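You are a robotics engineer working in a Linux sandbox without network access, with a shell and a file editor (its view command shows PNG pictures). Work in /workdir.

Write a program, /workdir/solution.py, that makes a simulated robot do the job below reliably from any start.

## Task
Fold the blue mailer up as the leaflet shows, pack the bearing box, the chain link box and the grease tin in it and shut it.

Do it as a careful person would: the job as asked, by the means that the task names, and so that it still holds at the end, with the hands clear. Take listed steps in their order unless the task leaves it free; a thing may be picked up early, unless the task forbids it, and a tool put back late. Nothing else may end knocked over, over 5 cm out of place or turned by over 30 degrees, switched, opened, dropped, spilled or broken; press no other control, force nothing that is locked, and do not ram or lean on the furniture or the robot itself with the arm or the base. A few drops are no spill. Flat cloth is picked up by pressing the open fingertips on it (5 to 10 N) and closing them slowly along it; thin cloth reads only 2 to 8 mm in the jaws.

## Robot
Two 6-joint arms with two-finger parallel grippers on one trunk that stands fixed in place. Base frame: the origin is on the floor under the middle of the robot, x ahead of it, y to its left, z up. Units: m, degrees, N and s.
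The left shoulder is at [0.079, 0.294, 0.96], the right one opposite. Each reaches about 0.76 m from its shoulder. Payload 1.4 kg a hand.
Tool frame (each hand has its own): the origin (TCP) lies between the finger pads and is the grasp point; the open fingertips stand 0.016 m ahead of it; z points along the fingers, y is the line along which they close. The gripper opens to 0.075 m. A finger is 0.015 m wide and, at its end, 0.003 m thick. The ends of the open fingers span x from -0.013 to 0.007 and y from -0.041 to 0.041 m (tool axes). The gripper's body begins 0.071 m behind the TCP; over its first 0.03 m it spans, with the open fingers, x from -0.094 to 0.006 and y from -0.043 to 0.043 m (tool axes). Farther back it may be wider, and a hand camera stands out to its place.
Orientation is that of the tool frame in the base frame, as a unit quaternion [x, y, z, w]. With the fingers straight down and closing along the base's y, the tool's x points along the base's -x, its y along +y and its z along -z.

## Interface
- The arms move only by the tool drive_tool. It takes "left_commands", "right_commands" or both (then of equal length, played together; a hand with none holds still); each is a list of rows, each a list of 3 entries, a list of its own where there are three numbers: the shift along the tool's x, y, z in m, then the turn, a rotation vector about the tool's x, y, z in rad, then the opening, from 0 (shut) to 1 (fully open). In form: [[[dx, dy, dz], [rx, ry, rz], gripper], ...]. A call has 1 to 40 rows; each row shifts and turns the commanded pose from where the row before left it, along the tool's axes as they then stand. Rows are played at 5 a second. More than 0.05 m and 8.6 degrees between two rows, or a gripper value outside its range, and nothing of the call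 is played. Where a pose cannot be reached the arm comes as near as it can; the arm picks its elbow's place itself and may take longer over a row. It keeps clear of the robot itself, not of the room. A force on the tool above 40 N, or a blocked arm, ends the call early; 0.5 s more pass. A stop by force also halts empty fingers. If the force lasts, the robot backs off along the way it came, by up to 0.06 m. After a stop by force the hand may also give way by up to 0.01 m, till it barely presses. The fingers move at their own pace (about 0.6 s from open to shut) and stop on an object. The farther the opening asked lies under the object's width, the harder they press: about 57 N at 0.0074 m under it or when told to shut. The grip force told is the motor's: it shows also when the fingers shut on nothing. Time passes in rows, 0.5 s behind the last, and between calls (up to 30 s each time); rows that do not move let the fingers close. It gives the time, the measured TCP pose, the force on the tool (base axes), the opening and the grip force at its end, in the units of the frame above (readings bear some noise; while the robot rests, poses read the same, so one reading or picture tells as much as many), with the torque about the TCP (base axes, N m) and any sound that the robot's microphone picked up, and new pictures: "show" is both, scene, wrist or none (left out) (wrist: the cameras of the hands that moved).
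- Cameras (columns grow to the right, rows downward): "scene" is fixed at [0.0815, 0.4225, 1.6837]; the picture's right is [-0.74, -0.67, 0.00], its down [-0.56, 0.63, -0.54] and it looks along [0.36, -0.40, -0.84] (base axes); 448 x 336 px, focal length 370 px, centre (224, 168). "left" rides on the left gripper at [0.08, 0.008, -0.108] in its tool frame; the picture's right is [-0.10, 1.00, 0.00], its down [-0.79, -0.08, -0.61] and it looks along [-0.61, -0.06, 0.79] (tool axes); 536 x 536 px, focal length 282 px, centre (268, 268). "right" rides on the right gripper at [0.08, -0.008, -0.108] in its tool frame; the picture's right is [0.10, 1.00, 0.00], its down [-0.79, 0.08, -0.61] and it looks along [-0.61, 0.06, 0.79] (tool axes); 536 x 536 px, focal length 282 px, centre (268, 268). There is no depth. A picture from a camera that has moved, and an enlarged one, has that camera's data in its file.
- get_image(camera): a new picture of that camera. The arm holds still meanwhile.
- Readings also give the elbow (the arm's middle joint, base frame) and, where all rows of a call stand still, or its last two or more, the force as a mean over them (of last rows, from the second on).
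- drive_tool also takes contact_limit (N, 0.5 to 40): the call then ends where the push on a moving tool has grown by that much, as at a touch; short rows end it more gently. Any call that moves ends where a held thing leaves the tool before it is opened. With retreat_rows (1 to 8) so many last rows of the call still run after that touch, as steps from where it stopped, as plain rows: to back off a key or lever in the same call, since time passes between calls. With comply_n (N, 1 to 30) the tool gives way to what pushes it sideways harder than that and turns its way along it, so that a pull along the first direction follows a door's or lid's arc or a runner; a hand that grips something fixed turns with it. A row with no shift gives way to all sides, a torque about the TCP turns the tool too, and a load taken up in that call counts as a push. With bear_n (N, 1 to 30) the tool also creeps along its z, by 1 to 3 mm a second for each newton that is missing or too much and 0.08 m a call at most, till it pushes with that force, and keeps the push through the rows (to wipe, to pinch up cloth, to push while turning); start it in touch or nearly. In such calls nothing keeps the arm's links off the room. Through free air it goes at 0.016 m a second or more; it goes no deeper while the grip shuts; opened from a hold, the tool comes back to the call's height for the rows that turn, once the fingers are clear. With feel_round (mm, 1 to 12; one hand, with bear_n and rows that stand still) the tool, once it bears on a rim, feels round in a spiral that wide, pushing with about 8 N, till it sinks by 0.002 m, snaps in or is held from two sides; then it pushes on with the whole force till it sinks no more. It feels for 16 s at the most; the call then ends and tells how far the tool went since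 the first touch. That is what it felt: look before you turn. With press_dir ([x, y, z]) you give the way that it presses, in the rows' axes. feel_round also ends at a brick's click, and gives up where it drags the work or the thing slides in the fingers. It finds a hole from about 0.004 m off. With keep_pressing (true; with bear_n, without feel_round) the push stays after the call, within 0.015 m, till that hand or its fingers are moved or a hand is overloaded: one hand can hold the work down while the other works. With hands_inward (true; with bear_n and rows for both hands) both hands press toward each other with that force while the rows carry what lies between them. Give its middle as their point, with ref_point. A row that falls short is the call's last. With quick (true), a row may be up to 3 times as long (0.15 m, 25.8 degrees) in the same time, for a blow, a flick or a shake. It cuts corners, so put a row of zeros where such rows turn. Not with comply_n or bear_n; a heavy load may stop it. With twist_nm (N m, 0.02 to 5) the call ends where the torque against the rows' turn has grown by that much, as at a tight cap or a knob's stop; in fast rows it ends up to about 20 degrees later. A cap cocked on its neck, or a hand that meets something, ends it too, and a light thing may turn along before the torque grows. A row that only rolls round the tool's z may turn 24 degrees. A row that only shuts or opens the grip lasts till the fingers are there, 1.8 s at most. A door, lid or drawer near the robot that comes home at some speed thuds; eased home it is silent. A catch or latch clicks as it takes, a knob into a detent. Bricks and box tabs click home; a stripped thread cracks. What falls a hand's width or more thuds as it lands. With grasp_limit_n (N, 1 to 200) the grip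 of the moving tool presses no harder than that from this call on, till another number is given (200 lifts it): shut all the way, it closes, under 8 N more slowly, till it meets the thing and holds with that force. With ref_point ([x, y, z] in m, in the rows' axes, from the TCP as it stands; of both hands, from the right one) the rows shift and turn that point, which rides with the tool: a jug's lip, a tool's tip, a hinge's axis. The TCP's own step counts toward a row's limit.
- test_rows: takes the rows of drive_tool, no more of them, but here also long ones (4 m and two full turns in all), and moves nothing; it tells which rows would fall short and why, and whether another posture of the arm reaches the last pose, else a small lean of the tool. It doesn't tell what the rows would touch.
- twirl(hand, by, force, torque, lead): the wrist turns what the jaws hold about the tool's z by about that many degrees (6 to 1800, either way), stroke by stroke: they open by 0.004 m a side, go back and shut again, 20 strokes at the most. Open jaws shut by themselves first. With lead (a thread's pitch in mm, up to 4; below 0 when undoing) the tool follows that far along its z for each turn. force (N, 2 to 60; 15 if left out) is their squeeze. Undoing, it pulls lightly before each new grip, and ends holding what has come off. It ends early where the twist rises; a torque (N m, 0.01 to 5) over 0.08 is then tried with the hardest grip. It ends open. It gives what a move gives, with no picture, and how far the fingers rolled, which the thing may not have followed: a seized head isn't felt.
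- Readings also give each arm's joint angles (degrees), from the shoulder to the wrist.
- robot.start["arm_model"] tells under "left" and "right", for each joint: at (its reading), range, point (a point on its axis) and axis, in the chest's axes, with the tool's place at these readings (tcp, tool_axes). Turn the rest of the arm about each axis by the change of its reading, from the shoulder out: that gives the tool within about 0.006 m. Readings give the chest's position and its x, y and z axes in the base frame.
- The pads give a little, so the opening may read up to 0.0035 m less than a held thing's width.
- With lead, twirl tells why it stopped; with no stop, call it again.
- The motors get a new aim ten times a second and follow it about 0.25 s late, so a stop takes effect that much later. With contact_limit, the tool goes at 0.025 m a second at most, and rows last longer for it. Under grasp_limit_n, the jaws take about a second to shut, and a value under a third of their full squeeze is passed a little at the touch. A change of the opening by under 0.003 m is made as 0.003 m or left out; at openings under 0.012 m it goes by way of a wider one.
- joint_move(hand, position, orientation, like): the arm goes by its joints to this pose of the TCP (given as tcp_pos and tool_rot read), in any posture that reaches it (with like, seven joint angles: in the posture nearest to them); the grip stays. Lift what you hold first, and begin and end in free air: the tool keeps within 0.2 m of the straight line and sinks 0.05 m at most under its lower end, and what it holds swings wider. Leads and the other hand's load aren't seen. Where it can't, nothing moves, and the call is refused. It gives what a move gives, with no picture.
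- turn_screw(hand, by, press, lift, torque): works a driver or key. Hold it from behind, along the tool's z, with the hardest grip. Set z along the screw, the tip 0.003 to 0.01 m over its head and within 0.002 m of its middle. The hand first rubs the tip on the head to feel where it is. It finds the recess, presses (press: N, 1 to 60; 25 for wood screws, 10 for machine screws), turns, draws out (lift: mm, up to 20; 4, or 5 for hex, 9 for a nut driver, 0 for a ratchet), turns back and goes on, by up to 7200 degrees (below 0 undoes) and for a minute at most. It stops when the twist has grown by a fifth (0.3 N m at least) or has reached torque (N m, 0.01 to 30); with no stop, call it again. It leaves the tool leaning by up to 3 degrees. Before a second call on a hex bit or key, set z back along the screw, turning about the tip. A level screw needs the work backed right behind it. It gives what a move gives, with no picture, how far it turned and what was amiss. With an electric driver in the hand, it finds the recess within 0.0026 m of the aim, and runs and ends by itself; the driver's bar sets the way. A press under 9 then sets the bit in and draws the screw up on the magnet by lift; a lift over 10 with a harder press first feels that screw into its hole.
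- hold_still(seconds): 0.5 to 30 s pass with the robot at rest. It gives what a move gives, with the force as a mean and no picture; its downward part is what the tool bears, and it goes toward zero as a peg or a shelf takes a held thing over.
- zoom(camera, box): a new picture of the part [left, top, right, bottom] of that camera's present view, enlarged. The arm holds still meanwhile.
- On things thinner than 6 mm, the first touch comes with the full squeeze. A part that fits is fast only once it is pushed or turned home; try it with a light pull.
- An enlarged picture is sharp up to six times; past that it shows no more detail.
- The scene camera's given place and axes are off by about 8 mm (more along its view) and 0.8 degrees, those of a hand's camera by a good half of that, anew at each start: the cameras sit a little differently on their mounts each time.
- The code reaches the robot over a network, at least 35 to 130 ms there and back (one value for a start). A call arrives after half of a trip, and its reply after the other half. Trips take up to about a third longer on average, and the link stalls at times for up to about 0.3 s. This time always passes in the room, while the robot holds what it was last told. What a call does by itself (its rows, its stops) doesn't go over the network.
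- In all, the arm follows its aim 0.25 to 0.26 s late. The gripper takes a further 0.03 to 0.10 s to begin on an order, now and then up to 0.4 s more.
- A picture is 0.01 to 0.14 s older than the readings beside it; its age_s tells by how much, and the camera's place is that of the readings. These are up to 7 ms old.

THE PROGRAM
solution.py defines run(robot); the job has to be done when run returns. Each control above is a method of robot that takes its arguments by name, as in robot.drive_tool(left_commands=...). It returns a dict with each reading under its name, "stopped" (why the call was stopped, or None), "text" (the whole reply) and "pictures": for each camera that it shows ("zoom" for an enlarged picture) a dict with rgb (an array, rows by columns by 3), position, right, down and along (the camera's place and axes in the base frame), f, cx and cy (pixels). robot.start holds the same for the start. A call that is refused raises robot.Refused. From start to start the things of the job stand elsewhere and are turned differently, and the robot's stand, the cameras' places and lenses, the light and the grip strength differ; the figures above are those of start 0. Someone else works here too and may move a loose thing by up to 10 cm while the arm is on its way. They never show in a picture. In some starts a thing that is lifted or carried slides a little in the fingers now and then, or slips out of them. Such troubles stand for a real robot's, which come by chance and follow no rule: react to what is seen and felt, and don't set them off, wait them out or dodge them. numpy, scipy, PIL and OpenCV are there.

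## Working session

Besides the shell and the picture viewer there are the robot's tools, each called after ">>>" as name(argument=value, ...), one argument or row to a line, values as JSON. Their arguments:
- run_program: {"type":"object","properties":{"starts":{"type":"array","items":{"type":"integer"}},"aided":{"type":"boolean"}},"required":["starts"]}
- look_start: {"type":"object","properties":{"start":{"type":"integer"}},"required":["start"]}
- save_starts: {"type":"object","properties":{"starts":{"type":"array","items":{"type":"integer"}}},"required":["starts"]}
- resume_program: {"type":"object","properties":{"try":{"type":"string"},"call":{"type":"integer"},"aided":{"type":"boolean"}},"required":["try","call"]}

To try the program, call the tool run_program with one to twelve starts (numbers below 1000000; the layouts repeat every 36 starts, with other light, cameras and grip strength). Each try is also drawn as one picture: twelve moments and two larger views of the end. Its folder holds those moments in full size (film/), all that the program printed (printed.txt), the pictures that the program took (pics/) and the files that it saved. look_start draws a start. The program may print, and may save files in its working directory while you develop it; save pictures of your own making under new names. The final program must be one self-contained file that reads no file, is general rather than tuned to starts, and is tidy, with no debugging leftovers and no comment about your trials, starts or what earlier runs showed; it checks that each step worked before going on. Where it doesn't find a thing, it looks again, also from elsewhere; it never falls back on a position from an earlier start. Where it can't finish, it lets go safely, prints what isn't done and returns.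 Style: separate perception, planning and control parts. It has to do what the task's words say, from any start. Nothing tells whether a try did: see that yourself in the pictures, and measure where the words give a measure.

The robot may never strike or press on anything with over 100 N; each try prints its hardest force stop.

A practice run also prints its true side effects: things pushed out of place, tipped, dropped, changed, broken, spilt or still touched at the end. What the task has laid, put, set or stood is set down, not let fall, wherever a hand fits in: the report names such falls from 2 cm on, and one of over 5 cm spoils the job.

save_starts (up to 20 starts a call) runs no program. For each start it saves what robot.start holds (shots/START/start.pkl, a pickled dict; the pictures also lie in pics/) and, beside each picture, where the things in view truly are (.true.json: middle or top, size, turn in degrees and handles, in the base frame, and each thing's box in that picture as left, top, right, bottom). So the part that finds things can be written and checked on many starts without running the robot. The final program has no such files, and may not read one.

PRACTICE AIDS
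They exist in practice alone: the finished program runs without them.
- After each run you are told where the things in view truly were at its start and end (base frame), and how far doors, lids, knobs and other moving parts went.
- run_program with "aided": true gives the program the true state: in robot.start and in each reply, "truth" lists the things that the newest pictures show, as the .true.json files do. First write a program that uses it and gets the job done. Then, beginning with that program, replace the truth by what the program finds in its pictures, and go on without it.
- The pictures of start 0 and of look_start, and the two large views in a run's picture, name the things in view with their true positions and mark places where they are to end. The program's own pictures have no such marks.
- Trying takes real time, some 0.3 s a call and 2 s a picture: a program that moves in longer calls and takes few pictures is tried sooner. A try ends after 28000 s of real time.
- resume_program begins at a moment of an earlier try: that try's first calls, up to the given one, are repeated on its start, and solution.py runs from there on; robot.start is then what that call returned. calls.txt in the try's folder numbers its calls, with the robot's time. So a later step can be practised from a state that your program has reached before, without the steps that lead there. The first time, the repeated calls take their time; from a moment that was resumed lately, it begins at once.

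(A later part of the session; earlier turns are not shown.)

```bash
cd /workdir; cat dev/a_base.py dev/b_model.py dev/c_arm.py
```

```text
"""Fold the blue roll-end mailer, pack the three spares into it and shut it."""
import re
from copy import copy
from functools import partial
from itertools import product

import cv2
import numpy as np
from scipy.ndimage import map_coordinates
from scipy.spatial import ConvexHull, cKDTree
from scipy.spatial.transform import Rotation

HANDS = ("left", "right")
MM = 1e-3
EX, EY, EZ = np.eye(3)
FULL_GAP = 0.075
BENCH = 0.74


def other(hand):
    return HANDS[1 - HANDS.index(hand)]


class JobFailed(Exception):
    """A step could not be done."""


# =============================================================================
# Geometry
# =============================================================================

def unit(v):
    v = np.asarray(v, float)
    return v / np.linalg.norm(v)


def skew(v):
    return np.array([[0, -v[2], v[1]], [v[2], 0, -v[0]], [-v[1], v[0], 0.0]])


def exp_rot(v):
    angle = np.linalg.norm(v)
    if angle < 1e-12:
        return np.eye(3)
    k = skew(np.asarray(v) / angle)
    return np.eye(3) + np.sin(angle) * k + (1 - np.cos(angle)) * k @ k


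def log_rot(m):
    v = np.array([m[2, 1] - m[1, 2], m[0, 2] - m[2, 0], m[1, 0] - m[0, 1]]) / 2
    sine, cosine = np.linalg.norm(v), (np.trace(m) - 1) / 2
    if cosine < -0.9:
        return Rotation.from_matrix(m).as_rotvec()
    return v if sine < 1e-12 else v * np.arctan2(sine, cosine) / sine


def turn(axis, degrees):
    return exp_rot(unit(axis) * np.radians(degrees))


def tool_axes(z, x):
    """Tool orientation with the fingers along z and the camera side toward x."""
    z = unit(z)
    x = unit(np.asarray(x, float) - z * np.dot(x, z))
    return np.column_stack([x, np.cross(z, x), z])


def wrap(degrees, period=360.0):
    return (degrees + period / 2) % period - period / 2


def heading(v):
    return np.degrees(np.arctan2(v[1], v[0]))


class Pose:
    """A rigid transform: position p and orientation R."""

    def __init__(self, p=(0, 0, 0), R=None):
        self.p = np.array(p, float)
        self.R = np.eye(3) if R is None else np.array(R, float)

    def __matmul__(self, other):
        if isinstance(other, Pose):
            return Pose(self.p + self.R @ other.p, self.R @ other.R)
        return np.asarray(other, float) @ self.R.T + self.p

    def inverse(self):
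        return Pose(-self.R.T @ self.p, self.R.T)

    def shifted(self, d):
        return Pose(self.p + d, self.R)

    def toward(self, other, share):
        return Pose(self.p + share * (other.p - self.p),
                    self.R @ exp_rot(share * log_rot(self.R.T @ other.R)))

    def gap(self, other):
        """Distance in m and angle in degrees to another pose."""
        return (np.linalg.norm(other.p - self.p),
                np.degrees(np.linalg.norm(log_rot(self.R.T @ other.R))))


def about(point, axis, degrees):
    R = turn(axis, degrees)
    return Pose(point - R @ np.asarray(point, float), R)


DOWN = tool_axes(-EZ, -EX)


# =============================================================================
# The mailer: its own frame has the origin on the middle of the floor's upper
# face, x toward the lid, y to the left and z up.
# =============================================================================

CARD = 0.003
HALF_DEPTH, HALF_WIDTH, WALL = 0.0564, 0.0933, 0.0628


def in_outline(outline, point):
    return cv2.pointPolygonTest((outline[:, :2] / MM).astype("f4"),
                                (float(point[0] / MM), float(point[1] / MM)), False) >= 0


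def outline_samples(outline, spacing):
    """Points along an outline and the outward normals there."""
    for a, b in zip(outline, np.roll(outline, -1, 0)):
        length = np.linalg.norm(b - a)
        if length < 0.006:
            continue
        along = (b - a) / length
        normal = np.cross(along, EZ)
        if in_outline(outline, (a + b) / 2 + normal * 0.5 * MM):
            normal = -normal
        for s in np.linspace(0.002, length - 0.002, max(2, int(length / spacing))):
            yield a + along * s, normal


class Panel:
    """A flat piece of the blank, hinged to its parent; a positive angle folds it up."""

    def __init__(self, parent, hinge, axis, outline):
        self.parent = parent
        self.hinge = np.r_[np.array(hinge) * MM, -CARD / 2]
        self.axis = np.r_[axis, 0.0]
        self.outline = np.c_[np.array(outline, float) * MM, np.zeros(len(outline))]
        hull = ConvexHull(self.outline[:, :2])
        self.side_middles = np.c_[hull.points[hull.simplices].mean(1), np.zeros(len(hull.simplices))]
        hull = hull.equations
        self.normals = np.vstack([EZ, -EZ, np.c_[hull[:, :2], np.zeros(len(hull))]])
        self.offsets = np.r_[0, CARD, -hull[:, 2]]
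        low, high = self.outline.min(0), self.outline.max(0)
        grid = np.mgrid[low[0]:high[0]:0.006, low[1]:high[1]:0.006].reshape(2, -1).T
        self.cloud = np.array([np.r_[p, 0] for p in grid if self.covers(p)]
                              + [p for p, _ in outline_samples(self.outline, 0.005)]) - EZ * CARD / 2

    def covers(self, point):
        return in_outline(self.outline, point)


def _mirrored(points):
    return [(x, -y) for x, y in points]


def _both_sides(half):
    return half + _mirrored(half)[::-1]


def _blank():
    panels = {
        "floor": Panel(None, (0, 0), (1, 0), _both_sides([(-56.4, 93.3), (56.4, 93.3)])),
        "front": Panel("floor", (-56.4, 0), (0, 1), _both_sides(
            [(-108.6, 3), (-111, 8.5), (-119, 11.4), (-119, 90), (-56.4, 90)])),
        "back": Panel("floor", (56.4, 0), (0, -1), _both_sides([(56.4, 90), (119.3, 90)])),
        "lid": Panel("back", (119.3, 0), (0, -1), _both_sides([(119.3, 82.3), (228.6, 82.3)])),
        "tuck": Panel("lid", (228.6, 0), (0, -1), _both_sides(
            [(228.6, 77.3), (265, 77.3), (273, 75.6), (280, 71), (284.4, 64), (286, 56)])),
    }
    ear = [(59.5, 89.9), (59.5, 138.3), (64, 142.4), (101, 142.4), (115.2, 117), (117, 89.9)]
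    sides = [
        ("ear_back", "back", (88, 89.9), ear),
        ("ear_front", "front", (-88, 89.9), [(-x, y) for x, y in ear]),
        ("outer", "floor", (0, 93.3), [(-56.4, 93.3), (-57.8, 98), (-57.8, 156.3),
                                       (57.8, 156.3), (57.8, 98), (56.4, 93.3)]),
        ("top", "outer", (0, 156.3), [(-53.7, 156.3), (-53.7, 163), (53.7, 163), (53.7, 156.3)]),
        ("inner", "top", (0, 163), [(-53.7, 163), (-50.5, 223.8), (50.5, 223.8), (53.7, 163)]),
        ("wing", "lid", (174, 81.6), [(122, 81.6), (123, 89), (127, 99.3), (136, 112.7),
                                      (149.7, 124.5), (168.5, 135.9), (203.4, 135.9), (222, 81.6)]),
    ]
    for side in (1, -1):
        for name, parent, (x, y), outline in sides:
            panels[sided(name, side)] = Panel(
                parent if parent in panels else sided(parent, side), (x, side * y), (side, 0),
                outline if side > 0 else _mirrored(outline))
    return panels


def sided(name, side):
    return name + ("_left" if side > 0 else "_right")


PANELS = _blank()
SLOTS = [np.array([(sx * x, sy * y, 0) for x, y in ((18, 84.6), (41.6, 84.6), (41.6, 89), (18, 89))]) * MM
         for sx in (1, -1) for sy in (1, -1)]


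def crease_of(name):
    """The narrow top of a side wall bends as much as the inner wall does, so they share one angle."""
    return name.replace("top", "inner")


CREASES = [name for name in PANELS if name != "floor" and crease_of(name) == name]


def lineage(name):
    """The creases between the panel and the floor."""
    return [] if name == "floor" else [crease_of(name)] + lineage(PANELS[name].parent)


def carried_by(crease):
    """The panels that move when this crease bends."""
    return [name for name in PANELS if crease in lineage(name)]


def _joined(name, point, normal):
    """Whether the panel goes on into another one at this point of its outline."""
    return any(panel.covers(point + normal * 0.0015) for other, panel in PANELS.items()
               if panel.parent == name or other == PANELS[name].parent)


def _edges(name):
    """Points on the panel's cut edges and on the outside of its creases, and the edges' directions there."""
    samples = [(p - EZ * depth, np.cross(n, EZ)) for p, n in outline_samples(PANELS[name].outline, 0.005)
               for depth in ((CARD,) if _joined(name, p, n) else (0, CARD))
               if not (abs(p[1]) > 0.22 and 0.016 < abs(p[0]) < 0.044)
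               and not (name == "front" and abs(p[1]) < 0.013 and p[0] < -0.1)]
    return np.array([p for p, _ in samples]), np.array([along for _, along in samples])


EDGES = {name: _edges(name) for name in PANELS}
BLUE_FACES = {name: np.array([True, True] + [_joined(name, *side) for side in zip(panel.side_middles, panel.normals[2:])])
              for name, panel in PANELS.items()}


class Mailer:
    """Where the mailer stands, and how far each crease is bent, in degrees."""

    def __init__(self, pose, angles=None):
        self.pose, self.angles = pose, {name: (angles or {}).get(name, 0.0) for name in CREASES}
        self.panels = {"floor": pose}
        for name, panel in list(PANELS.items())[1:]:
            self.panels[name] = self.panels[panel.parent] @ about(panel.hinge, panel.axis, self.angles[crease_of(name)])

    def bent(self, angles):
        return Mailer(self.pose, self.angles | angles)

    def placed(self, pose):
        return Mailer(pose, self.angles)

    def crease(self, name):
        """A point on the panel's hinge and the hinge's axis, in the base frame."""
        return self.panels[name] @ PANELS[name].hinge, self.panels[name].R @ PANELS[name].axis

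    def cloud(self, without=()):
        return np.vstack([self.panels[name] @ panel.cloud for name, panel in PANELS.items() if name not in without])

    def cast(self, origin, rays):
        """How far along each ray the card lies, and whether it shows a blue face there."""
        depth, blue = np.full(len(rays), np.inf), np.zeros(len(rays), bool)
        for name, panel in PANELS.items():
            pose = self.panels[name]
            closing = rays @ pose.R @ panel.normals.T + 1e-12
            crossing = (panel.offsets - panel.normals @ (pose.inverse() @ origin)) / closing
            entry = np.where(closing < 0, crossing, -np.inf)
            near = entry.max(1)
            hit = (near > 0) & (near < np.minimum(depth, np.where(closing > 0, crossing, np.inf).min(1)))
            depth[hit], blue[hit] = near[hit], BLUE_FACES[name][entry[hit].argmax(1)]
        return depth, blue


def _flat_rim():
    rim = [(p, -n) for slot in SLOTS for p, n in outline_samples(slot, 0.005)]
    for panel in PANELS.values():
        for p, n in outline_samples(panel.outline, 0.005):
            at_tab = abs(p[1]) > 0.22 and 0.016 < abs(p[0]) < 0.044
            if not at_tab and not any(q.covers(p + n * 0.004) for q in PANELS.values()):
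                rim.append((p, n))
    return np.array([p for p, _ in rim]), np.array([n for _, n in rim])


FLAT_RIM = _flat_rim()


# =============================================================================
# Arm model: nominal kinematics, and the errors that are measured anew each time
# =============================================================================

MOVING_JOINTS = [0, 1, 3, 4, 5, 6]


def joint_reading(reply, hand):
    return np.radians(np.array(reply[hand + "_joint angles"])[MOVING_JOINTS])


def pose_reading(reply, hand):
    return Pose(reply[hand + "_tcp_pos"], Rotation.from_quat(reply[hand + "_tool_rot"]).as_matrix())


def picture_pose(picture):
    axes = np.column_stack([picture["right"], picture["down"], picture["along"]])
    return Pose(picture["position"], Rotation.from_matrix(axes).as_matrix())


class Chain:
    """The arm as its motors see it."""

    LINK_MASS = np.array([1.2, 1.0, 0.45, 0.4, 0.6])
    STIFFNESS = np.array([80.0, 80.0, 80.0, 10.0, 10.0, 10.0])

    def __init__(self, start, hand):
        model, chest = start["arm_model"][hand], np.array(start["chest position"])
        self.home = np.radians(np.array(model["at"])[MOVING_JOINTS])
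        self.limits = np.radians(np.array(model["range"])[MOVING_JOINTS])
        self.limits[2, 0] = np.radians(20)
        self.points = np.array(model["point"])[MOVING_JOINTS] + chest
        self.axes = np.array([unit(a) for a in np.array(model["axis"])[MOVING_JOINTS]])
        self.tool = Pose(np.array(model["tcp"]) + chest,
                         Rotation.from_matrix(np.array(model["tool_axes"]).T).as_matrix())
        self._k = np.array([skew(a) for a in self.axes])
        self._kk = self._k @ self._k

    def forward(self, q):
        """The tool's pose, and each joint's point and axis."""
        d = (q - self.home)[:, None, None]
        turns = np.eye(3) + np.sin(d) * self._k + (1 - np.cos(d)) * self._kk
        R, t = np.eye(3), np.zeros(3)
        points, axes = np.empty((6, 3)), np.empty((6, 3))
        for i in range(6):
            points[i], axes[i] = R @ self.points[i] + t, R @ self.axes[i]
            R = R @ turns[i]
            t = points[i] - R @ self.points[i]
        return Pose(R @ self.tool.p + t, R @ self.tool.R), points, axes

    def jacobian(self, q, at=None):
        pose, points, axes = self.forward(q)
        return pose, np.vstack([np.cross(axes, (pose.p if at is None else at) - points).T, axes.T])

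    def weight_torque(self, q):
        """Roughly what the arm's own weight puts on each joint, in N m."""
        pose, points, axes = self.forward(q)
        centres = np.vstack([(points[1:4] + points[2:5]) / 2, points[5], pose @ [-0.04, 0, -0.1]])
        mass = np.cumsum(self.LINK_MASS[::-1])[::-1]
        moment = np.cumsum((centres * self.LINK_MASS[:, None])[::-1], 0)[::-1]
        arm = moment - mass[:, None] * points[1:]
        return np.r_[0, 9.81 * (arm[:, 0] * axes[1:, 1] - arm[:, 1] * axes[1:, 0])]

    def lead(self, q, force):
        """How far the command must lie beyond q for the tool to exert this force, as far as is safe."""
        if not force.any():
            return np.zeros(6)
        lead = self.jacobian(q)[1][:3].T @ force / self.STIFFNESS
        return lead / max(1.0, np.abs(lead).max() / np.radians(9))

    def inverse(self, goal, seed, margin=0.0, steps=40):
        """Joint angles for a pose, and what is left of the error in m."""
        low, high = self.limits[:, 0] + margin, self.limits[:, 1] - margin
        q = np.clip(seed, low, high)
        for _ in range(steps):
            pose, jac = self.jacobian(q)
            error = np.r_[goal.p - pose.p, 0.2 * log_rot(goal.R @ pose.R.T)]
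            if error @ error < 1e-10:
                break
            jac[3:] *= 0.2
            step = jac.T @ np.linalg.solve(jac @ jac.T + 5e-5 * np.eye(6), error)
            before, q = q, np.clip(q + step * min(1.0, 0.5 / np.abs(step).max()), low, high)
            if np.abs(q - before).max() < 2e-5:
                break
        return q, np.linalg.norm(error)


class ArmModel:
    """Where the tool and its camera truly are, given the motors' readings.

    The errors are, six numbers each: joint offsets, the arm's footing, the camera's
    mount, the joints' sag under weight, and their play."""

    PRIOR = np.r_[np.zeros(18), np.radians([0, 0.04, 0.1, 1.0, 1.5, 1.3]),
                  np.radians([0.17, 0.1, 0.07, 0.13, 0.17, 0.3])]
    SPREAD = np.r_[np.radians([0.5, 0.6, 0.7, 2.5, 2.0, 1.5]),
                   np.radians([0.4, 0.8, 0.4]), [0.012, 0.012, 0.008],
                   np.radians([0.45, 0.45, 0.45]), [0.005, 0.005, 0.005],
                   np.radians([1e-3, 0.04, 0.08, 0.3, 0.5, 0.6]),
                   np.radians([0.04, 0.04, 0.04, 0.05, 0.06, 0.08])]

    def __init__(self, start, hand):
        self.chain = Chain(start, hand)
        self.mount = pose_reading(start, hand).inverse() @ picture_pose(start["pictures"][hand])
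        self.errors = self.PRIOR.copy()

    def _footing(self):
        R, base = exp_rot(self.errors[6:9]), self.chain.points[0]
        return Pose(base - R @ base + self.errors[9:12], R)

    def _bend(self, q, way):
        return self.errors[:6] + self.errors[18:24] * self.chain.weight_torque(q) - self.errors[24:] * way

    def give(self, q, force):
        """How far the joints give, unseen by the motors, when the tool exerts this force."""
        return -self.errors[18:24] * (self.chain.jacobian(q)[1][:3].T @ force)

    def true_mount(self):
        return Pose(self.mount.p + self.errors[15:18], exp_rot(self.errors[12:15]) @ self.mount.R)

    def tool(self, q, way=0.0):
        """way: for each joint, the sign of its last motion."""
        return self._footing() @ self.chain.forward(q + self._bend(q, way))[0]

    def camera(self, q, way=0.0):
        return self.tool(q, way) @ self.true_mount()

    def camera_jacobian(self, q, way):
        """The camera's shift and turn in the base frame for a change of each error."""
        tool, camera = self.tool(q, way), self.camera(q, way)
        joints = self.chain.jacobian(q + self._bend(q, way), at=self._footing().inverse() @ camera.p)[1]
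        zero, eye = np.zeros((3, 3)), np.eye(3)
        footing = np.block([[-skew(camera.p - self.chain.points[0]), eye], [eye, zero]])
        mount = np.block([[zero, tool.R], [tool.R, zero]])
        return np.hstack([joints, footing, mount, joints * self.chain.weight_torque(q), -joints * way])

    def solve(self, goal, seed, way=0.0, margin=np.radians(3)):
        """The readings at which the tool truly has this pose, and the miss in m."""
        goal = self._footing().inverse() @ goal
        bent, miss = self.chain.inverse(goal, seed + self._bend(seed, way), steps=30, margin=-0.1)
        q = bent - self._bend(bent - self.errors[:6], way)
        over = np.maximum(self.chain.limits[:, 0] + margin - q, q - self.chain.limits[:, 1] + margin)
        return q, miss + 0.2 * max(0.0, over.max())
```

```bash
cd /workdir; cat dev/d_see.py
```

```text
# =============================================================================
# Perception
# =============================================================================

class View:
    """A picture with its lens; pose is the camera's place in the base frame, and slack says
    how many times less sure that is than for an arm that hangs free."""

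    def __init__(self, picture, pose=None, blockers=np.zeros((0, 4)), slack=1):
        self.blockers, self.slack = blockers, slack
        self.rgb = np.asarray(picture["rgb"])
        self.f, self.centre = picture["f"], np.array([picture["cx"], picture["cy"]])
        self.size = np.array(self.rgb.shape[1::-1])
        self.pose = picture_pose(picture) if pose is None else pose
        self.smooth = cv2.GaussianBlur(self.rgb.astype("f4"), (0, 0), 0.7)
        r, g, b = np.moveaxis(self.smooth, -1, 0)
        self.blue = ((b - r > 0.3 * b + 4) & (b > g) & (b > 25)).astype("f4")
        self.chroma = b - r

    def taken_from(self, pose, blockers):
        """The same lens at another place, to work out what it would show."""
        view = copy(self)
        view.pose, view.blockers = pose, blockers
        return view

    def pixels(self, local):
        """Pixels of points given in the camera's frame."""
        return self.centre + self.f * local[..., :2] / np.maximum(local[..., 2:], 1e-3)

    def project(self, points):
        return self.pixels(self.pose.inverse() @ points)

    def shows(self, pixels, border=4):
        return np.all((pixels > border) & (pixels < self.size - border), -1)

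    def rays(self, pixels):
        """Rays through these pixels, in the camera's frame, each one unit deep."""
        pixels = np.asarray(pixels, float)
        return np.concatenate([(pixels - self.centre) / self.f, np.ones(pixels.shape[:-1] + (1,))], -1)

    def hidden(self, points):
        """Whether one of the robot's arms stands before these points."""
        sight = points - self.pose.p
        reach = np.linalg.norm(sight, axis=1)[:, None]
        centres = self.blockers[:, :3] - self.pose.p
        along = (sight / reach) @ centres.T
        aside = (centres ** 2).sum(1) - along ** 2
        return ((along > 0.03) & (along < reach) & (aside < (self.blockers[:, 3] + 0.004) ** 2)).any(1)

    def on_plane(self, pixels, height):
        """Where the rays through these pixels meet the level plane at this height."""
        rays = self.rays(pixels) @ self.pose.R.T
        return self.pose.p + rays * (height - self.pose.p[2]) / np.minimum(rays[..., 2:], -1e-3)

    def pixel_jacobian(self, local):
        """Change of the pixels for a shift of points in the camera's frame."""
        jac = np.zeros((len(local), 2, 3))
        jac[:, 0, 0] = jac[:, 1, 1] = self.f / local[:, 2]
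        jac[:, :, 2] = -self.f * local[:, :2] / local[:, 2:] ** 2
        return jac


def sample(image, pixels):
    return map_coordinates(image, [pixels[..., 1] - 0.5, pixels[..., 0] - 0.5], order=1, mode="nearest")


def edge_normals(view, local, along, outward):
    """Unit normals in the picture of edges given in the camera's frame."""
    jac = view.pixel_jacobian(local)
    tangent = np.einsum("nij,nj->ni", jac, along)
    normal = np.c_[tangent[:, 1], -tangent[:, 0]]
    normal /= np.linalg.norm(normal, axis=1)[:, None] + 1e-9
    return normal * np.sign(np.einsum("ni,nij,nj->n", normal, jac, outward))[:, None], jac


def find_rim(view, pixels, normal, reach):
    """Along each normal, the offset at which blue card gives way to the bench."""
    red, blue = view.smooth[..., 0], view.smooth[..., 2]
    step = 0.25 if reach < 5 else 0.5
    offsets = np.arange(-reach, reach + 0.01, step)
    n = normal[:, None]
    line = pixels[:, None] + offsets[:, None] * n
    if reach >= 5:
        score = sample(view.blue, line - 1.5 * n) - sample(view.blue, line + 1.5 * n)
        score *= sample(red, line + 5 * n) > sample(blue, line + 5 * n) * 0.95
        score *= 16 * (1 - 0.4 * np.abs(offsets) / reach)
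    else:
        score = sample(blue, line - 0.6 * n) - sample(blue, line + 0.6 * n)
    rows, best = np.arange(len(pixels)), score.argmax(1)
    found = (score[rows, best] > 7) & (best > 0) & (best < len(offsets) - 1) & view.shows(pixels)
    offset = offsets[best]
    if reach < 5:
        k = np.clip(best, 1, len(offsets) - 2)
        a, b, c = score[rows, k - 1], score[rows, k], score[rows, k + 1]
        offset = offset + step * np.clip(0.5 * (a - c) / (a - 2 * b + c - 1e-9), -1, 1)
        edge = pixels + offset[:, None] * normal
        found &= sample(view.blue, edge - 2.5 * normal) > 0.9
        found &= sample(red, edge + 2.5 * normal) > 0.85 * sample(blue, edge + 2.5 * normal)
    return offset, found


def fit_flat_blank(view, guess):
    """The camera's pose in the flat blank's frame and its information matrix, or None."""
    points, outward = FLAT_RIM
    camera = guess
    for reach in (40, 25, 14, 8, 5, 4, 2.5, 2.5):
        to_camera = camera.inverse()
        local = to_camera @ points
        normal, jac = edge_normals(view, local, np.cross(outward, EZ) @ camera.R, outward @ camera.R)
        offset, found = find_rim(view, view.pixels(local), normal, reach)
        found &= local[:, 2] > 0.03
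        if found.sum() < 40:
            return None
        slope = -np.einsum("ni,nij->nj", normal, jac)[found] @ to_camera.R
        rows = np.c_[slope, np.cross(points[found] - camera.p, slope)]
        step, scale = np.zeros(6), max(0.4, reach / 6)
        for k in range(6):
            weight = 1 / (1 + ((offset[found] - rows @ step) / (scale * (4 if k < 2 else 1))) ** 2)
            info = rows.T @ (rows * weight[:, None])
            step = np.linalg.solve(info + np.diag([1e3] * 3 + [1e2] * 3), rows.T @ (weight * offset[found]))
        camera = Pose(camera.p + step[:3], exp_rot(step[3:]) @ camera.R)
    close = np.abs(offset[found] - rows @ step) < 0.6
    if close.sum() < 60 or close.mean() < 0.75:
        return None
    return camera, info / 0.6 ** 2


def locate_flat_blank(views, height):
    """A rough pose of the flat blank from a search over the whole bench, or None."""
    cell = 0.005
    xs, ys = np.arange(-0.1, 1.1, cell), np.arange(-0.6, 0.9, cell)
    grid = np.stack(np.meshgrid(xs, ys, [height], indexing="ij"), -1)[:, :, 0]
    evidence = np.zeros(grid.shape[:2], "f4")
    for view in views:
        pixels = view.project(grid)
        seen = view.shows(pixels, 1)
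        bench = (view.smooth[..., 0] > 1.12 * view.smooth[..., 2] + 2).astype("f4")
        evidence += seen * (sample(view.blue, pixels) - sample(bench, pixels))
    evidence = np.clip(evidence, -1, 1)
    half, best = 66, (0.0, None)
    for yaw in np.arange(-180, 180, 3.0):
        shape = np.zeros((2 * half + 1,) * 2, "u1")
        for panel in PANELS.values():
            corners = (panel.outline @ turn(EZ, yaw).T)[:, 1::-1] / cell + half
            cv2.fillPoly(shape, [np.round(corners * 16).astype("i4")], 1, shift=4)
        template = 2.0 * shape - cv2.dilate(shape, np.ones((9, 9), "u1"))
        score = cv2.matchTemplate(evidence, template.astype("f4"), cv2.TM_CCORR) / np.abs(template).sum()
        i, j = np.unravel_index(score.argmax(), score.shape)
        if score[i, j] > best[0]:
            best = score[i, j], Pose(grid[i + half, j + half], turn(EZ, yaw))
    return best[1] if best[0] > 0.3 else None


class EdgeSet:
    """The borders between blue and not blue that a view should show of the mailer."""

    def __init__(self, view, camera, mailer, names=PANELS):
        owners = np.array([name for name in names for _ in EDGES[name][0]])
        points = np.vstack([mailer.panels[name] @ EDGES[name][0] for name in names])
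        along = np.vstack([EDGES[name][1] @ mailer.panels[name].R.T for name in names])
        local = camera.inverse() @ points
        keep = (local[:, 2] > 0.04) & view.shows(view.pixels(local)) & ~view.hidden(points)
        owners, points, along, local = owners[keep], points[keep], along[keep], local[keep]
        pixels, jac = view.pixels(local), view.pixel_jacobian(local) @ camera.R.T
        tangent = np.einsum("nij,nj->ni", jac, along)
        length = np.linalg.norm(tangent, axis=1)
        normal = np.c_[tangent[:, 1], -tangent[:, 0]] / (length[:, None] + 1e-9)
        probes = np.vstack([pixels + k * normal for k in (0, -2.2, -0.5, 0.5, 2.2)])
        depth, blue = mailer.cast(camera.p, view.rays(probes) @ camera.R.T)
        depth, blue = depth.reshape(5, -1), blue.reshape(5, -1)
        keep = (depth[0] > local[:, 2] - 0.003) & (length * local[:, 2] > 0.25 * view.f)
        keep &= (blue[1] == blue[2]) & (blue[2] != blue[3]) & (blue[3] == blue[4])
        self.view, self.owners, self.points, self.pixels = view, owners[keep], points[keep], pixels[keep]
        self.normal = normal[keep] * np.where(blue[1][keep], 1, -1)[:, None]
        self.slope = np.einsum("ni,nij->nj", self.normal, jac[keep])

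    def search(self, reach):
        """Along each normal, the offset in pixels of the border that the picture shows."""
        offsets = np.arange(-reach - 1, reach + 1.01, 0.5)
        line = self.pixels[:, None] + offsets[:, None] * self.normal[:, None]
        chroma, blue = sample(self.view.chroma, line), sample(self.view.blue, line)
        drop = chroma[:, :-4] - chroma[:, 4:]
        drop *= (blue[:, :-4] > 0.5) & (chroma[:, 4:] < 0.62 * chroma[:, :-4])
        offsets = offsets[2:-2]
        score = np.sqrt(np.maximum(drop, 0)) * (1 - 0.45 * np.abs(offsets) / reach)
        rows, best = np.arange(len(line)), score.argmax(1)
        around = np.clip(best[:, None] + np.arange(-2, 3), 0, len(offsets) - 1)
        weight = np.maximum(chroma[:, 1:-3] - chroma[:, 3:-1], 0)[rows[:, None], around] ** 2 + 1e-6
        return (weight * offsets[around]).sum(1) / weight.sum(1), drop[rows, best] > 9

    def support(self, reach=2.0):
        offset, found = self.search(reach + 1)
        return found & (np.abs(offset) < reach)


class Sighting:
    """A fit of the mailer to some views: its merit, the share of its edges that show, and
    how unsure, in degrees, each fitted crease and, in m, its place still are."""

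    def __init__(self, mailer, edge_sets, doubt, shift):
        self.mailer, self.doubt, self.shift = mailer, doubt, shift
        self.owners = np.concatenate([edges.owners for edges in edge_sets])
        self.shown = np.concatenate([edges.support() for edges in edge_sets])
        self.merit = self.shown.sum() - 0.5 * np.sum(~self.shown)

    def share(self, name=None):
        """The share of the edges that show, of those that move with this crease or of all."""
        chosen = self.shown[np.isin(self.owners, carried_by(name))] if name else self.shown
        return chosen.sum() / (len(chosen) + 2)

    def unsure(self, spread):
        """Those of the creases in spread, and the floor, that the pictures leave in doubt."""
        names = [name for name, doubt in self.doubt.items()
                 if spread[name] > 3 and (doubt > 2.5 or self.share(name) < 0.5)]
        return names + ["floor"] * bool(self.share() < 0.55 or self.shift > 0.002)


def pixel_rates(mailer, names, owners, points, slope):
    """How edge points move in the picture as the mailer shifts and turns and these creases bend."""
    rates = [slope[:, 0], slope[:, 1], np.cross(points - mailer.pose.p, slope)[:, 2]]
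    for name in names:
        hinges = [mailer.crease(panel) for panel in PANELS if crease_of(panel) == name]
        rates.append(np.isin(owners, carried_by(name)) * sum(np.cross(points - hinge, slope) @ axis for hinge, axis in hinges))
    return np.transpose(rates)


def fit_mailer(views, guess, spread, shift=0.01, reaches=(24, 14, 8, 5, 3, 3), panels=PANELS):
    """Fits the mailer's place, and the creases named in spread (degrees), to these panels' edges."""
    names = list(spread)
    first = 3 + len(names)
    firmness = 1 / np.r_[shift, shift, 8 * shift, np.radians(list(spread.values())),
                         np.kron([view.slack for view in views], [0.0006] * 3 + [np.radians(0.2)] * 3)] ** 2
    change = np.zeros(len(firmness))

    def state():
        pose = Pose(guess.pose.p + [*change[:2], 0], exp_rot(change[2] * EZ) @ guess.pose.R)
        bends = {name: guess.angles[name] + np.degrees(d) for name, d in zip(names, change[3:])}
        fitted = Mailer(pose, guess.angles | bends)
        cameras = [Pose(view.pose.p + d[:3], exp_rot(d[3:]) @ view.pose.R)
                   for view, d in zip(views, change[first:].reshape(-1, 6))]
        return fitted, [EdgeSet(view, camera, fitted, panels) for view, camera in zip(views, cameras)]

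    for reach in reaches:
        mailer, edge_sets = state()
        rows, misses = [], []
        for k, edges in enumerate(edge_sets):
            offset, found = edges.search(reach)
            points, slope = edges.points[found], edges.slope[found]
            block = np.zeros((len(points), len(change)))
            block[:, :first] = pixel_rates(mailer, names, edges.owners[found], points, slope)
            block[:, first + 6 * k:first + 6 * k + 6] = -np.c_[slope, np.cross(points - edges.view.pose.p, slope)]
            rows.append(block)
            misses.append(offset[found])
        rows, misses = np.vstack(rows), np.concatenate(misses)
        step, scale = np.zeros(len(change)), max(0.7, reach / 5)
        for k in range(7):
            weight = 1 / (1 + ((misses - rows @ step) / (scale * max(1, 4 - k))) ** 2) / (2 * scale) ** 2
            info = rows.T @ (rows * weight[:, None]) + np.diag(firmness)
            step = np.linalg.solve(info, rows.T @ (weight * misses) - firmness * change)
        change += step
    sigma = np.sqrt(np.diag(np.linalg.inv(info)))
    return Sighting(*state(), dict(zip(names, np.degrees(sigma[3:]))), max(*sigma[:2], sigma[2] / 8))


def scan_crease(views, mailer, name, spread):
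    """The mailer with this crease at the angle, near the present one, at which its edges show best."""
    def merit(bent):
        total = -0.7 * ((bent.angles[name] - mailer.angles[name]) / spread) ** 2
        for view in views:
            offset, found = EdgeSet(view, view.pose, bent).search(6)
            total += np.sum(found / (1 + (offset / 3) ** 2) - 0.3)
        return total

    pace = 2.0 if len(carried_by(name)) > 1 else 4.0
    angles = mailer.angles[name] + np.arange(-2.5 * spread, 2.5 * spread + 1, pace)
    return max((mailer.bent({name: angle}) for angle in angles), key=merit)


def track_mailer(views, guess, spread, shift=0.01):
    """Finds the mailer near a guess; the creases with a wide spread are searched one by one."""
    loose = [name for name in CREASES if spread.get(name, 0) > 6]
    steady = [name for name in PANELS if not set(lineage(name)) & set(loose)]
    plain = fit_mailer(views, guess, spread, shift)
    if not loose:
        return plain
    mailer = fit_mailer(views, guess, {n: s for n, s in spread.items() if n in steady}, shift, panels=steady).mailer
    for name in loose:
        mailer = scan_crease(views, mailer, name, spread[name])
    return max(plain, fit_mailer(views, mailer, spread, shift, (8, 5, 3, 3)), key=lambda seen: seen.merit)


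FINGERTIPS = np.array([[0.0052, -0.039, 0.0158], [0.0052, 0.039, 0.0158]])


def find_fingertips(views, mount):
    """Pixels of the two open fingertips: they are what stays dark in all these pictures."""
    brightest = np.max([view.smooth[..., 2] for view in views], 0)
    tips = []
    for expected in views[0].pixels(mount.inverse() @ FINGERTIPS):
        left, top = (expected - [40, 45]).astype(int)
        patch = cv2.resize(brightest[top:top + 100, left:left + 80], None, fx=4, fy=4,
                           interpolation=cv2.INTER_CUBIC)
        light, dark = np.median(patch[:60]), np.percentile(patch[-60:], 10)
        labels = cv2.connectedComponents((patch < (light + dark) / 2).astype("u1"))[1]
        rows, columns = np.nonzero(labels == np.bincount(labels[-1][labels[-1] > 0], minlength=2).argmax())
        if light < 1.4 * dark or len(rows) == 0 or rows.min() < 4 or np.sum(rows == rows.min() + 12) > 44:
            return None
        tips.append([left + (columns[rows < rows.min() + 6].mean() + 0.5) / 4, top + rows.min() / 4])
    return np.array(tips)


class Calibration:
    """Finds both arms' errors from hand-camera pictures of the flat blank.

    Each stay of the blank has its own unknown place; the plane it lies in sets the height."""

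    SCATTER = np.diag([0.0005 ** 2] * 3 + [np.radians(0.2) ** 2] * 3)

    def __init__(self, models, height):
        self.models, self.height = models, height
        self.sightings, self.stays, self.tips = [], [], {}

    def blank(self, stay=-1):
        x, y, yaw = self.stays[stay]
        return Pose([x, y, self.height], exp_rot(yaw * EZ))

    def new_stay(self, pose):
        self.stays.append(np.array([pose.p[0], pose.p[1], np.radians(heading(pose.R[:, 0]))]))

    def add(self, hand, q, way, camera, info):
        """camera and info: what fit_flat_blank gave."""
        lever = np.eye(6)
        lever[:3, 3:] = skew(camera.R @ [0, 0, 0.14])
        covariance = np.linalg.inv(info) + lever @ self.SCATTER @ lever.T
        whiten = np.linalg.cholesky(np.linalg.inv(covariance)).T
        self.sightings.append((hand, q, way, camera, whiten, len(self.stays) - 1))

    def _sighting_rows(self, sighting, count):
        hand, q, way, camera, whiten, stay = sighting
        model, blank = self.models[hand], self.blank(stay)
        ours, seen = model.camera(q, way), blank @ camera
        rows = np.zeros((6, count))
        first = 30 * HANDS.index(hand)
        rows[:, first:first + 30] = model.camera_jacobian(q, way)
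        rows[:2, 60 + 3 * stay:62 + 3 * stay] = -np.eye(2)
        rows[:, 62 + 3 * stay] = -np.r_[np.cross(EZ, seen.p - blank.p), EZ]
        whiten = whiten @ np.kron(np.eye(2), blank.R.T)
        return whiten @ rows, whiten @ np.r_[seen.p - ours.p, log_rot(seen.R @ ours.R.T)]

    def _tip_rows(self, hand, count):
        view, pixels = self.tips[hand]
        mount = self.models[hand].true_mount()
        local = mount.inverse() @ FINGERTIPS
        rows = np.zeros((4, count))
        first = 30 * HANDS.index(hand) + 12
        for i, jac in enumerate(view.pixel_jacobian(local)):
            rows[2 * i:2 * i + 2, first:first + 6] = (
                jac @ mount.R.T @ np.c_[skew(FINGERTIPS[i] - mount.p), -np.eye(3)])
        return rows / 0.4, (pixels - view.pixels(local)).ravel() / 0.4

    def solve(self):
        """Fits everything and returns each sighting's misfit, in standard deviations."""
        count = 60 + 3 * len(self.stays)
        firmness = np.r_[1 / ArmModel.SPREAD ** 2, 1 / ArmModel.SPREAD ** 2, np.ones(count - 60)]
        for round_ in range(5):
            drift = np.concatenate([ArmModel.PRIOR - self.models[hand].errors for hand in HANDS])
            info, pull = np.diag(firmness), firmness * np.r_[drift, np.zeros(count - 60)]
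            blocks = [self._sighting_rows(s, count) for s in self.sightings]
            misfits = [np.linalg.norm(miss) / np.sqrt(6) for _, miss in blocks]
            for rows, miss in blocks + [self._tip_rows(hand, count) for hand in self.tips]:
                weight = 1.0 if round_ < 2 else 1 / (1 + np.mean(miss ** 2) / 4)
                info += weight * rows.T @ rows
                pull += weight * rows.T @ miss
            step = np.linalg.solve(info, pull)
            for i, hand in enumerate(HANDS):
                self.models[hand].errors += step[30 * i:30 * i + 30]
            for i, stay in enumerate(self.stays):
                stay += step[60 + 3 * i:63 + 3 * i]
        return np.array(misfits)
```

```bash
cd /workdir; cat dev/e_plan.py dev/f_ctl.py
```

```text
# =============================================================================
# Planning: free space
# =============================================================================

class Step:
    """A true tool pose to pass, with the gap of the fingers (m), the force to exert (N)
    and the bends that the mailer should then have."""

    def __init__(self, pose, gap=None, force=(0, 0, 0), speed=None, bends=None):
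        self.pose, self.gap, self.force = pose, gap, np.array(force, float)
        self.speed, self.bends, self.fits = speed, bends, True

    def moved(self, motion):
        return Step(motion @ self.pose, self.gap, motion.R @ self.force, self.speed, self.bends)


def _hand_spheres():
    """Spheres that fill the shut hand (x, y, z, radius), and how each moves with the gap."""
    spheres = []
    for height, thick, width in ((2, 3, 12), (8, 4, 18), (15, 5, 24), (24, 6.5, 32),
                                 (35, 10, 42), (49, 14, 56), (66, 21, 84)):
        for x in np.linspace(6 - thick / 2, 6 - width + thick / 2, int(np.ceil(width / max(thick, 7)))):
            spheres += [(x, side * thick / 2, 16 - height, thick / 2, side / 2) for side in (1, -1)]
    spheres += [(x, y, -88, 19, 0) for x in (-77, -44, -11) for y in (-28, 0, 28)]
    spheres += [(-44, 0, -122, 34, 0), (-44, 0, -160, 34, 0),
                (88, 0, -116, 20, 0), (55, 0, -128, 10, 0), (20, 0, -138, 12, 0)]
    spheres = np.array(spheres, float)
    return spheres[:, :4] * MM, spheres[:, 4]


HAND_SPHERES, HAND_SLIDE = _hand_spheres()
FINGER_END = np.count_nonzero(HAND_SPHERES[:, 2] > -0.012)


def arm_spheres(model, q, gap):
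    """Spheres round the hand and the arm, from the fingertips to the elbow."""
    hand = model.tool(q) @ (HAND_SPHERES[:, :3] + np.outer(HAND_SLIDE * gap, EY))
    _, shoulder, elbow, wrist, knuckle, _ = model.chain.forward(q)[1]
    links = [np.r_[knuckle, 0.052], np.r_[(knuckle + wrist) / 2, 0.05], np.r_[(shoulder + elbow) / 2, 0.045]]
    links += [np.r_[wrist + (elbow - wrist) * k, 0.054] for k in (0, 0.25, 0.5, 0.75, 1)]
    return np.vstack([np.c_[hand, HAND_SPHERES[:, 3]], links])


def room_clearance(spheres):
    """Each sphere's distance from the bench, the walls, the robot's own shelf, and the
    part of the bench on the right that is left to the tray and the leaflet."""
    x, y, z, radius = spheres.T

    def outside(*excess):
        return np.linalg.norm(np.maximum(excess, 0), axis=0)

    shelf = outside(x - 0.16, z - 0.92)
    shelf[-6] = np.inf
    tray = outside(y, z - BENCH - 0.025)
    leaflet = outside(y - 0.07, 0.85 * (0.49 - x) + 0.52 * (z - BENCH), z - 1.02)
    return np.min([z - BENCH, 0.72 - x, 0.64 - y, y + 0.58, shelf, tray, leaflet], 0) - radius


def sphere_distances(ours, theirs):
    if len(theirs) == 0:
        return np.full(len(ours), np.inf)
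    between = np.linalg.norm(ours[:, None, :3] - theirs[:, :3], axis=2)
    return (between - theirs[:, 3]).min(1) - ours[:, 3]


class Space:
    """What an arm has to keep clear of: the room, card, and the other arm's spheres."""

    ARM_MARGIN = 0.018

    def __init__(self, cloud, other=np.zeros((0, 4))):
        self.tree, self.other = cKDTree(cloud), other

    def clearance(self, spheres, touching=False):
        """The least distance to anything; when touching, the fingers' ends may meet card and bench."""
        card = self.tree.query(spheres[:, :3], distance_upper_bound=0.1)[0] - CARD / 2 - spheres[:, 3]
        room = room_clearance(spheres)
        if touching:
            card[:FINGER_END] = np.inf
            room[:FINGER_END] = 3 * room[:FINGER_END] + 0.012
        return min(card.min(), room.min(), self.arm_clearance(spheres))

    def arm_clearance(self, spheres):
        return sphere_distances(spheres, self.other).min() - self.ARM_MARGIN


def find_posture(model, pose, near=None):
    """Joint angles for a true tool pose, or None."""
    bearing = np.radians(heading(pose.p - model.chain.points[0])) * np.sign(model.chain.axes[0, 2])
    seeds = [np.r_[bearing, np.radians([35, 90, 55, 90, roll])] for roll in (-60, 60)]
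    for seed in seeds if near is None else [near]:
        q, miss = model.solve(pose, seed)
        if miss < 5e-4:
            return q
    return None


def joint_margin(model, q):
    """Degrees to the nearest joint limit."""
    return np.degrees(min((q - model.chain.limits[:, 0]).min(), (model.chain.limits[:, 1] - q).min()))


def find_route(model, start, goal, gap, space, margin=0.015):
    """Postures that lead from start to goal through free space."""
    def room_at(q):
        return space.clearance(arm_spheres(model, q, gap))

    leeway = [(q, min(margin, room_at(q) - 0.002)) for q in (start, goal)]

    def free(a, b):
        for k in np.linspace(0, 1, int(np.degrees(np.abs(b - a).max()) / 2) + 2)[1:]:
            q = a + (b - a) * k
            needed = min(least + 0.06 * np.abs(q - end).max() for end, least in leeway)
            if room_at(q) < min(margin, needed):
                return False
        return True

    def ways_out(q):
        pose, out = model.tool(q), [q]
        for shift in (-0.05 * pose.R[:, 2], 0.06 * EZ, -0.1 * pose.R[:, 2], 0.12 * EZ):
            backed = find_posture(model, pose.shifted(shift), q)
            if backed is not None and free(q, backed):
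                out.append(backed)
        return out

    if free(start, goal):
        return [goal]
    exits, entries = ways_out(start), ways_out(goal)
    pairs = [(a, b) for a in exits for b in entries]
    for a, b in sorted(pairs, key=lambda ab: np.abs(ab[0] - start).sum() + np.abs(ab[1] - goal).sum()):
        if free(a, b):
            return [a, b, goal]
    chance = np.random.default_rng(0)
    low, high = model.chain.limits.T
    for attempt in range(300):
        a, b = pairs[chance.integers(len(pairs))]
        via = a + (b - a) * chance.uniform(0, 1, 6) + chance.normal(0, 0.1 + attempt / 500, 6)
        via = np.clip(via - [0, chance.uniform(0, 0.6), 0, 0, 0, 0], low + 0.1, high - 0.1)
        if room_at(via) > margin and free(a, via) and free(via, b):
            return [a, via, b, goal]
    raise JobFailed("there is no free way for the arm")


class Stroke:
    """Steps for one hand, in named parts, checked for reach and room; it may touch the handled panels."""

    def __init__(self, handled=(), **parts):
        self.handled, self.parts, self.grips = handled, parts, {}
        self.postures, self.spheres, self.merit = [], [], -np.inf

    def steps(self):
        return [step for part in self.parts.values() for step in part]

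    def rate(self, model, space_at, to_beat=-np.inf):
        """The merit is the least of all margins, in mm of room or degrees of joint range."""
        q, gap, bends, merit = None, 0.0, {}, np.inf
        for step in self.steps():
            q = find_posture(model, step.pose, q) if step.fits else None
            if q is None:
                return
            gap, bends = gap if step.gap is None else step.gap, step.bends or bends
            spheres = arm_spheres(model, q, gap)
            space = space_at(bends, self.handled)
            room = space.clearance(spheres, touching=True)
            self.postures.append(q)
            self.spheres.append(spheres)
            if step.force.any():
                self.spheres.append(arm_spheres(model, q + model.chain.lead(q, step.force), gap))
                room = min(room, space.arm_clearance(self.spheres[-1]))
            merit = min(merit, room / MM + 6, joint_margin(model, q), (np.degrees(q[2]) - 22) / 1.5)
            if merit <= to_beat:
                return
        self.merit = merit

    def swept(self):
        """Spheres round all the room that the arm takes on its way."""
        spheres = np.vstack(self.spheres)
        return spheres[np.unique(np.round(spheres / 0.004), axis=0, return_index=True)[1]]


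def spaces(mailer, others=np.zeros((0, 4))):
    """Gives the Space for any bends of this mailer."""
    known = {}

    def space_at(bends, handled):
        key = tuple(bends.items()), handled
        if key not in known:
            known[key] = Space(mailer.bent(bends).cloud(handled), others)
        return known[key]
    return space_at


def choose_stroke(model, mailer, designs, space_at, enough=12.0):
    """Of these ways to do a thing, the first with enough margin, or else the one with the most.

    A design makes a stroke for a mailer; the stroke returned keeps its design. None if none works."""
    best = None
    for design in designs:
        stroke = design(mailer)
        stroke.design = design
        stroke.rate(model, space_at, best.merit if best else 0.0)
        if stroke.merit > (best.merit if best else 0.0):
            best = stroke
            if best.merit >= enough:
                break
    return best


# =============================================================================
# Control
# =============================================================================

ROW_TIME = 0.2


class Arm:
    """One arm's state, and the rows that make its soft joints follow a path."""

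    def __init__(self, start, hand):
        self.hand, self.model = hand, ArmModel(start, hand)
        self.chain = self.model.chain
        self.q = joint_reading(start, hand)
        self.aim, self.command = self.q.copy(), self.q.copy()
        self.way, self.force = np.zeros(6), np.zeros(3)
        self.gap = min(FULL_GAP, start[hand + "_finger_gap"])
        self.trim = np.zeros((2, 6))

    def pose(self):
        return self.model.tool(self.q, self.way)

    def goal(self):
        return self.model.tool(self.aim, self.way)

    def camera(self):
        return self.model.camera(self.q + self.model.give(self.q, self.force), self.way)

    def spheres(self):
        """The room that the arm takes, both where it is and where it is told to be."""
        return np.vstack([arm_spheres(self.model, q, self.gap) for q in (self.aim, self.command)])

    def lag(self):
        """How far each joint trails its command, for the way it last went."""
        load = np.abs(self.chain.weight_torque(self.aim))
        friction = np.radians([0.33, 0.4, 0.7, 0.5, 0.6, 0.6] + load * [0, 0.09, 0.02, 0.7, 0.7, 0])
        forward = (1 + self.way) / 2
        return self.way * friction + forward * self.trim[1] + (1 - forward) * self.trim[0]

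    def learn_lag(self):
        """Takes most of what the resting arm is short of its aim into the lag."""
        self.trim += (0.5 + 0.25 * np.array([-self.way, self.way])) * np.clip(self.aim - self.q, -0.012, 0.012)

    def row_counts(self, steps, speed):
        counts, pose = [], self.goal()
        for step in steps:
            distance, angle = pose.gap(step.pose)
            pace, pose = (step.speed or speed) * ROW_TIME, step.pose
            counts.append(int(max(1, np.ceil(max(distance / pace, angle / min(7.0, pace * 400)) - 0.02))))
        return counts

    def track(self, steps, speed, counts=None):
        """Joint aims, gaps and forces, one for each row, along straight lines through the steps."""
        out, q, pose, gap, force = [], self.aim, self.goal(), self.gap, self.force
        for step, count in zip(steps, self.row_counts(steps, speed) if counts is None else counts):
            new_gap = gap if step.gap is None else step.gap
            for k in np.arange(1, count + 1) / count:
                q, miss = self.model.solve(pose.toward(step.pose, k), q, self.way, margin=np.radians(1.5))
                if miss > 0.002:
                    raise JobFailed(f"the {self.hand} arm cannot reach {np.round(step.pose.p, 3)}")
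                out.append((q, gap + k * (new_gap - gap), force + k * (step.force - force)))
            pose, gap, force = step.pose, new_gap, step.force
        return out

    def joint_track(self, postures, gap=None):
        out, q = [], self.aim
        for posture in postures:
            travel = self.chain.forward(q)[0].gap(self.chain.forward(posture)[0])[0]
            count = int(max(1, np.ceil(max(np.degrees(np.abs(posture - q)).max() / 7, travel / 0.035))))
            out += [(q + (posture - q) * k / count, self.gap if gap is None else gap, np.zeros(3))
                    for k in range(1, count + 1)]
            q = posture
        return out

    def advance(self, aim, gap, force):
        """The command that brings the joints to this aim against their friction."""
        change = aim - self.aim
        self.way = np.where(np.abs(change) > np.radians(0.04), np.sign(change),
                            np.clip(self.way + change / np.radians(0.04), -1, 1))
        self.aim, self.gap, self.force = aim, gap, force
        self.trim *= np.exp(-np.abs(change).max())
        return self.clamp(aim + self.lag() + self.chain.lead(aim, force))

    def clamp(self, q):
        return np.clip(q, self.chain.limits[:, 0] + 0.004, self.chain.limits[:, 1] - 0.004)

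    def rows_needed(self, start, command):
        distance, angle = self.chain.forward(start)[0].gap(self.chain.forward(command)[0])
        return int(max(1, np.ceil(max(distance / 0.046, angle / 8.2))))

    def rows(self, start, command, gap, count):
        first, last = self.chain.forward(start)[0], self.chain.forward(command)[0]
        poses = [first.toward(last, k / count) for k in range(count + 1)]
        changes = [before.inverse() @ pose for before, pose in zip(poses, poses[1:])]
        return [[change.p.tolist(), log_rot(change.R).tolist(), float(np.clip(gap / FULL_GAP, 0, 1))]
                for change in changes]

    def start_afresh(self):
        self.aim, self.command = self.q.copy(), self.q.copy()
        self.way, self.force = np.zeros(6), np.zeros(3)


class Body:
    """Both arms and the cameras, behind the robot's calls."""

    def __init__(self, robot):
        self.robot, self.reply = robot, robot.start
        self.arms = {hand: Arm(robot.start, hand) for hand in HANDS}

    def _read(self, reply):
        self.reply = reply
        for hand, arm in self.arms.items():
            if hand + "_joint angles" in reply:
                arm.q = joint_reading(reply, hand)
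        return reply

    def _play(self, frames, **options):
        """Plays frames, each a joint command and a gap for every moving hand, in as few calls as may be."""
        while frames:
            rows, ends = {hand: [] for hand in frames[0]}, []
            for frame in frames:
                count = max(self.arms[hand].rows_needed(self.arms[hand].command, frame[hand][0]) for hand in frame)
                if ends and ends[-1] + count > 40:
                    break
                for hand, (command, gap) in frame.items():
                    rows[hand] += self.arms[hand].rows(self.arms[hand].command, command, gap, count)
                    self.arms[hand].command = command
                ends.append(len(rows[hand]))
            before=self.reply
            reply = self._read(self.robot.drive_tool(**{hand + "_commands": r for hand, r in rows.items()}, **options))
            if reply["stopped"]: log('STOP',reply['stopped'][:70],list(rows),*[(h,before[h+'_force'],reply[h+'_force']) for h in HANDS])
            if "left the tool" in (reply["stopped"] or ""):
                for hand in rows:
                    self.arms[hand].command = self.arms[hand].q.copy()
                frames = frames[min(len(frames) - 1, np.searchsorted(ends, int(re.search(r"row (\d+)", reply["stopped"])[1]))):]
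            elif reply["stopped"] or "out of reach" in reply["text"]:
                for hand in rows:
                    self.arms[hand].start_afresh()
                raise JobFailed(reply["stopped"] or [l for l in reply["text"].split("\n") if "out of reach" in l][0])
            else:
                frames = frames[len(ends):]

    def follow(self, tracks, rest=1, **options):
        """Plays the arms' tracks together; the shorter one holds still at its end."""
        count = max(len(track) for track in tracks.values()) + rest
        commands = {hand: [(self.arms[hand].advance(*point), point[1]) for point in track] for hand, track in tracks.items()}
        self._play([{hand: c[min(k, len(c) - 1)] for hand, c in commands.items()} for k in range(count)], **options)

    def move(self, hand, steps, speed=0.04, lean=True, **options):
        """One hand goes through its steps; if the other holds the work down, it leans against the push."""
        tracks, holder = {hand: self.arms[hand].track(steps, speed)}, self.arms[other(hand)]
        if lean and (holder.force.any() and any(force.any() for _, _, force in tracks[hand]) or holder.force[:2].any()):
            tracks[holder.hand] = [(holder.aim, holder.gap, bracing(force, holder.force[2]))
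                                   for _, _, force in tracks[hand]]
        self.follow(tracks, **options)

    def move_both(self, steps, speed=0.04, **options):
        """Both hands go through their steps, keeping pace with each other."""
        counts = np.max([self.arms[hand].row_counts(steps[hand], speed) for hand in HANDS], 0)
        self.follow({hand: self.arms[hand].track(steps[hand], speed, counts) for hand in HANDS}, **options)

    def settle(self, hand, within=0.003):
        """Nudges the joints that have stuck well short of their aim or slid past it."""
        arm = self.arms[hand]
        for _ in range(2):
            arm.learn_lag()
            if arm.pose().gap(arm.goal())[0] < within:
                break
            error = arm.aim - arm.q
            log('      settle',np.round(np.degrees(error),2),'%.1f'%(arm.pose().gap(arm.goal())[0]*1e3))
            arm.way = np.where(error * arm.way > 0, np.sign(error), 0.6 * np.sign(error) * (np.abs(error) > 0.003))
            self.follow({hand: [(arm.aim, arm.gap, arm.force)]}, rest=2)

    def look(self, hand):
        picture = self.robot.get_image(camera=hand)["pictures"][hand]
        blockers = [arm_spheres(arm.model, arm.q, arm.gap) for arm in self.arms.values()]
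        return View(picture, self.arms[hand].camera(), np.vstack(blockers), 8 if self.arms[hand].force.any() else 1)
```

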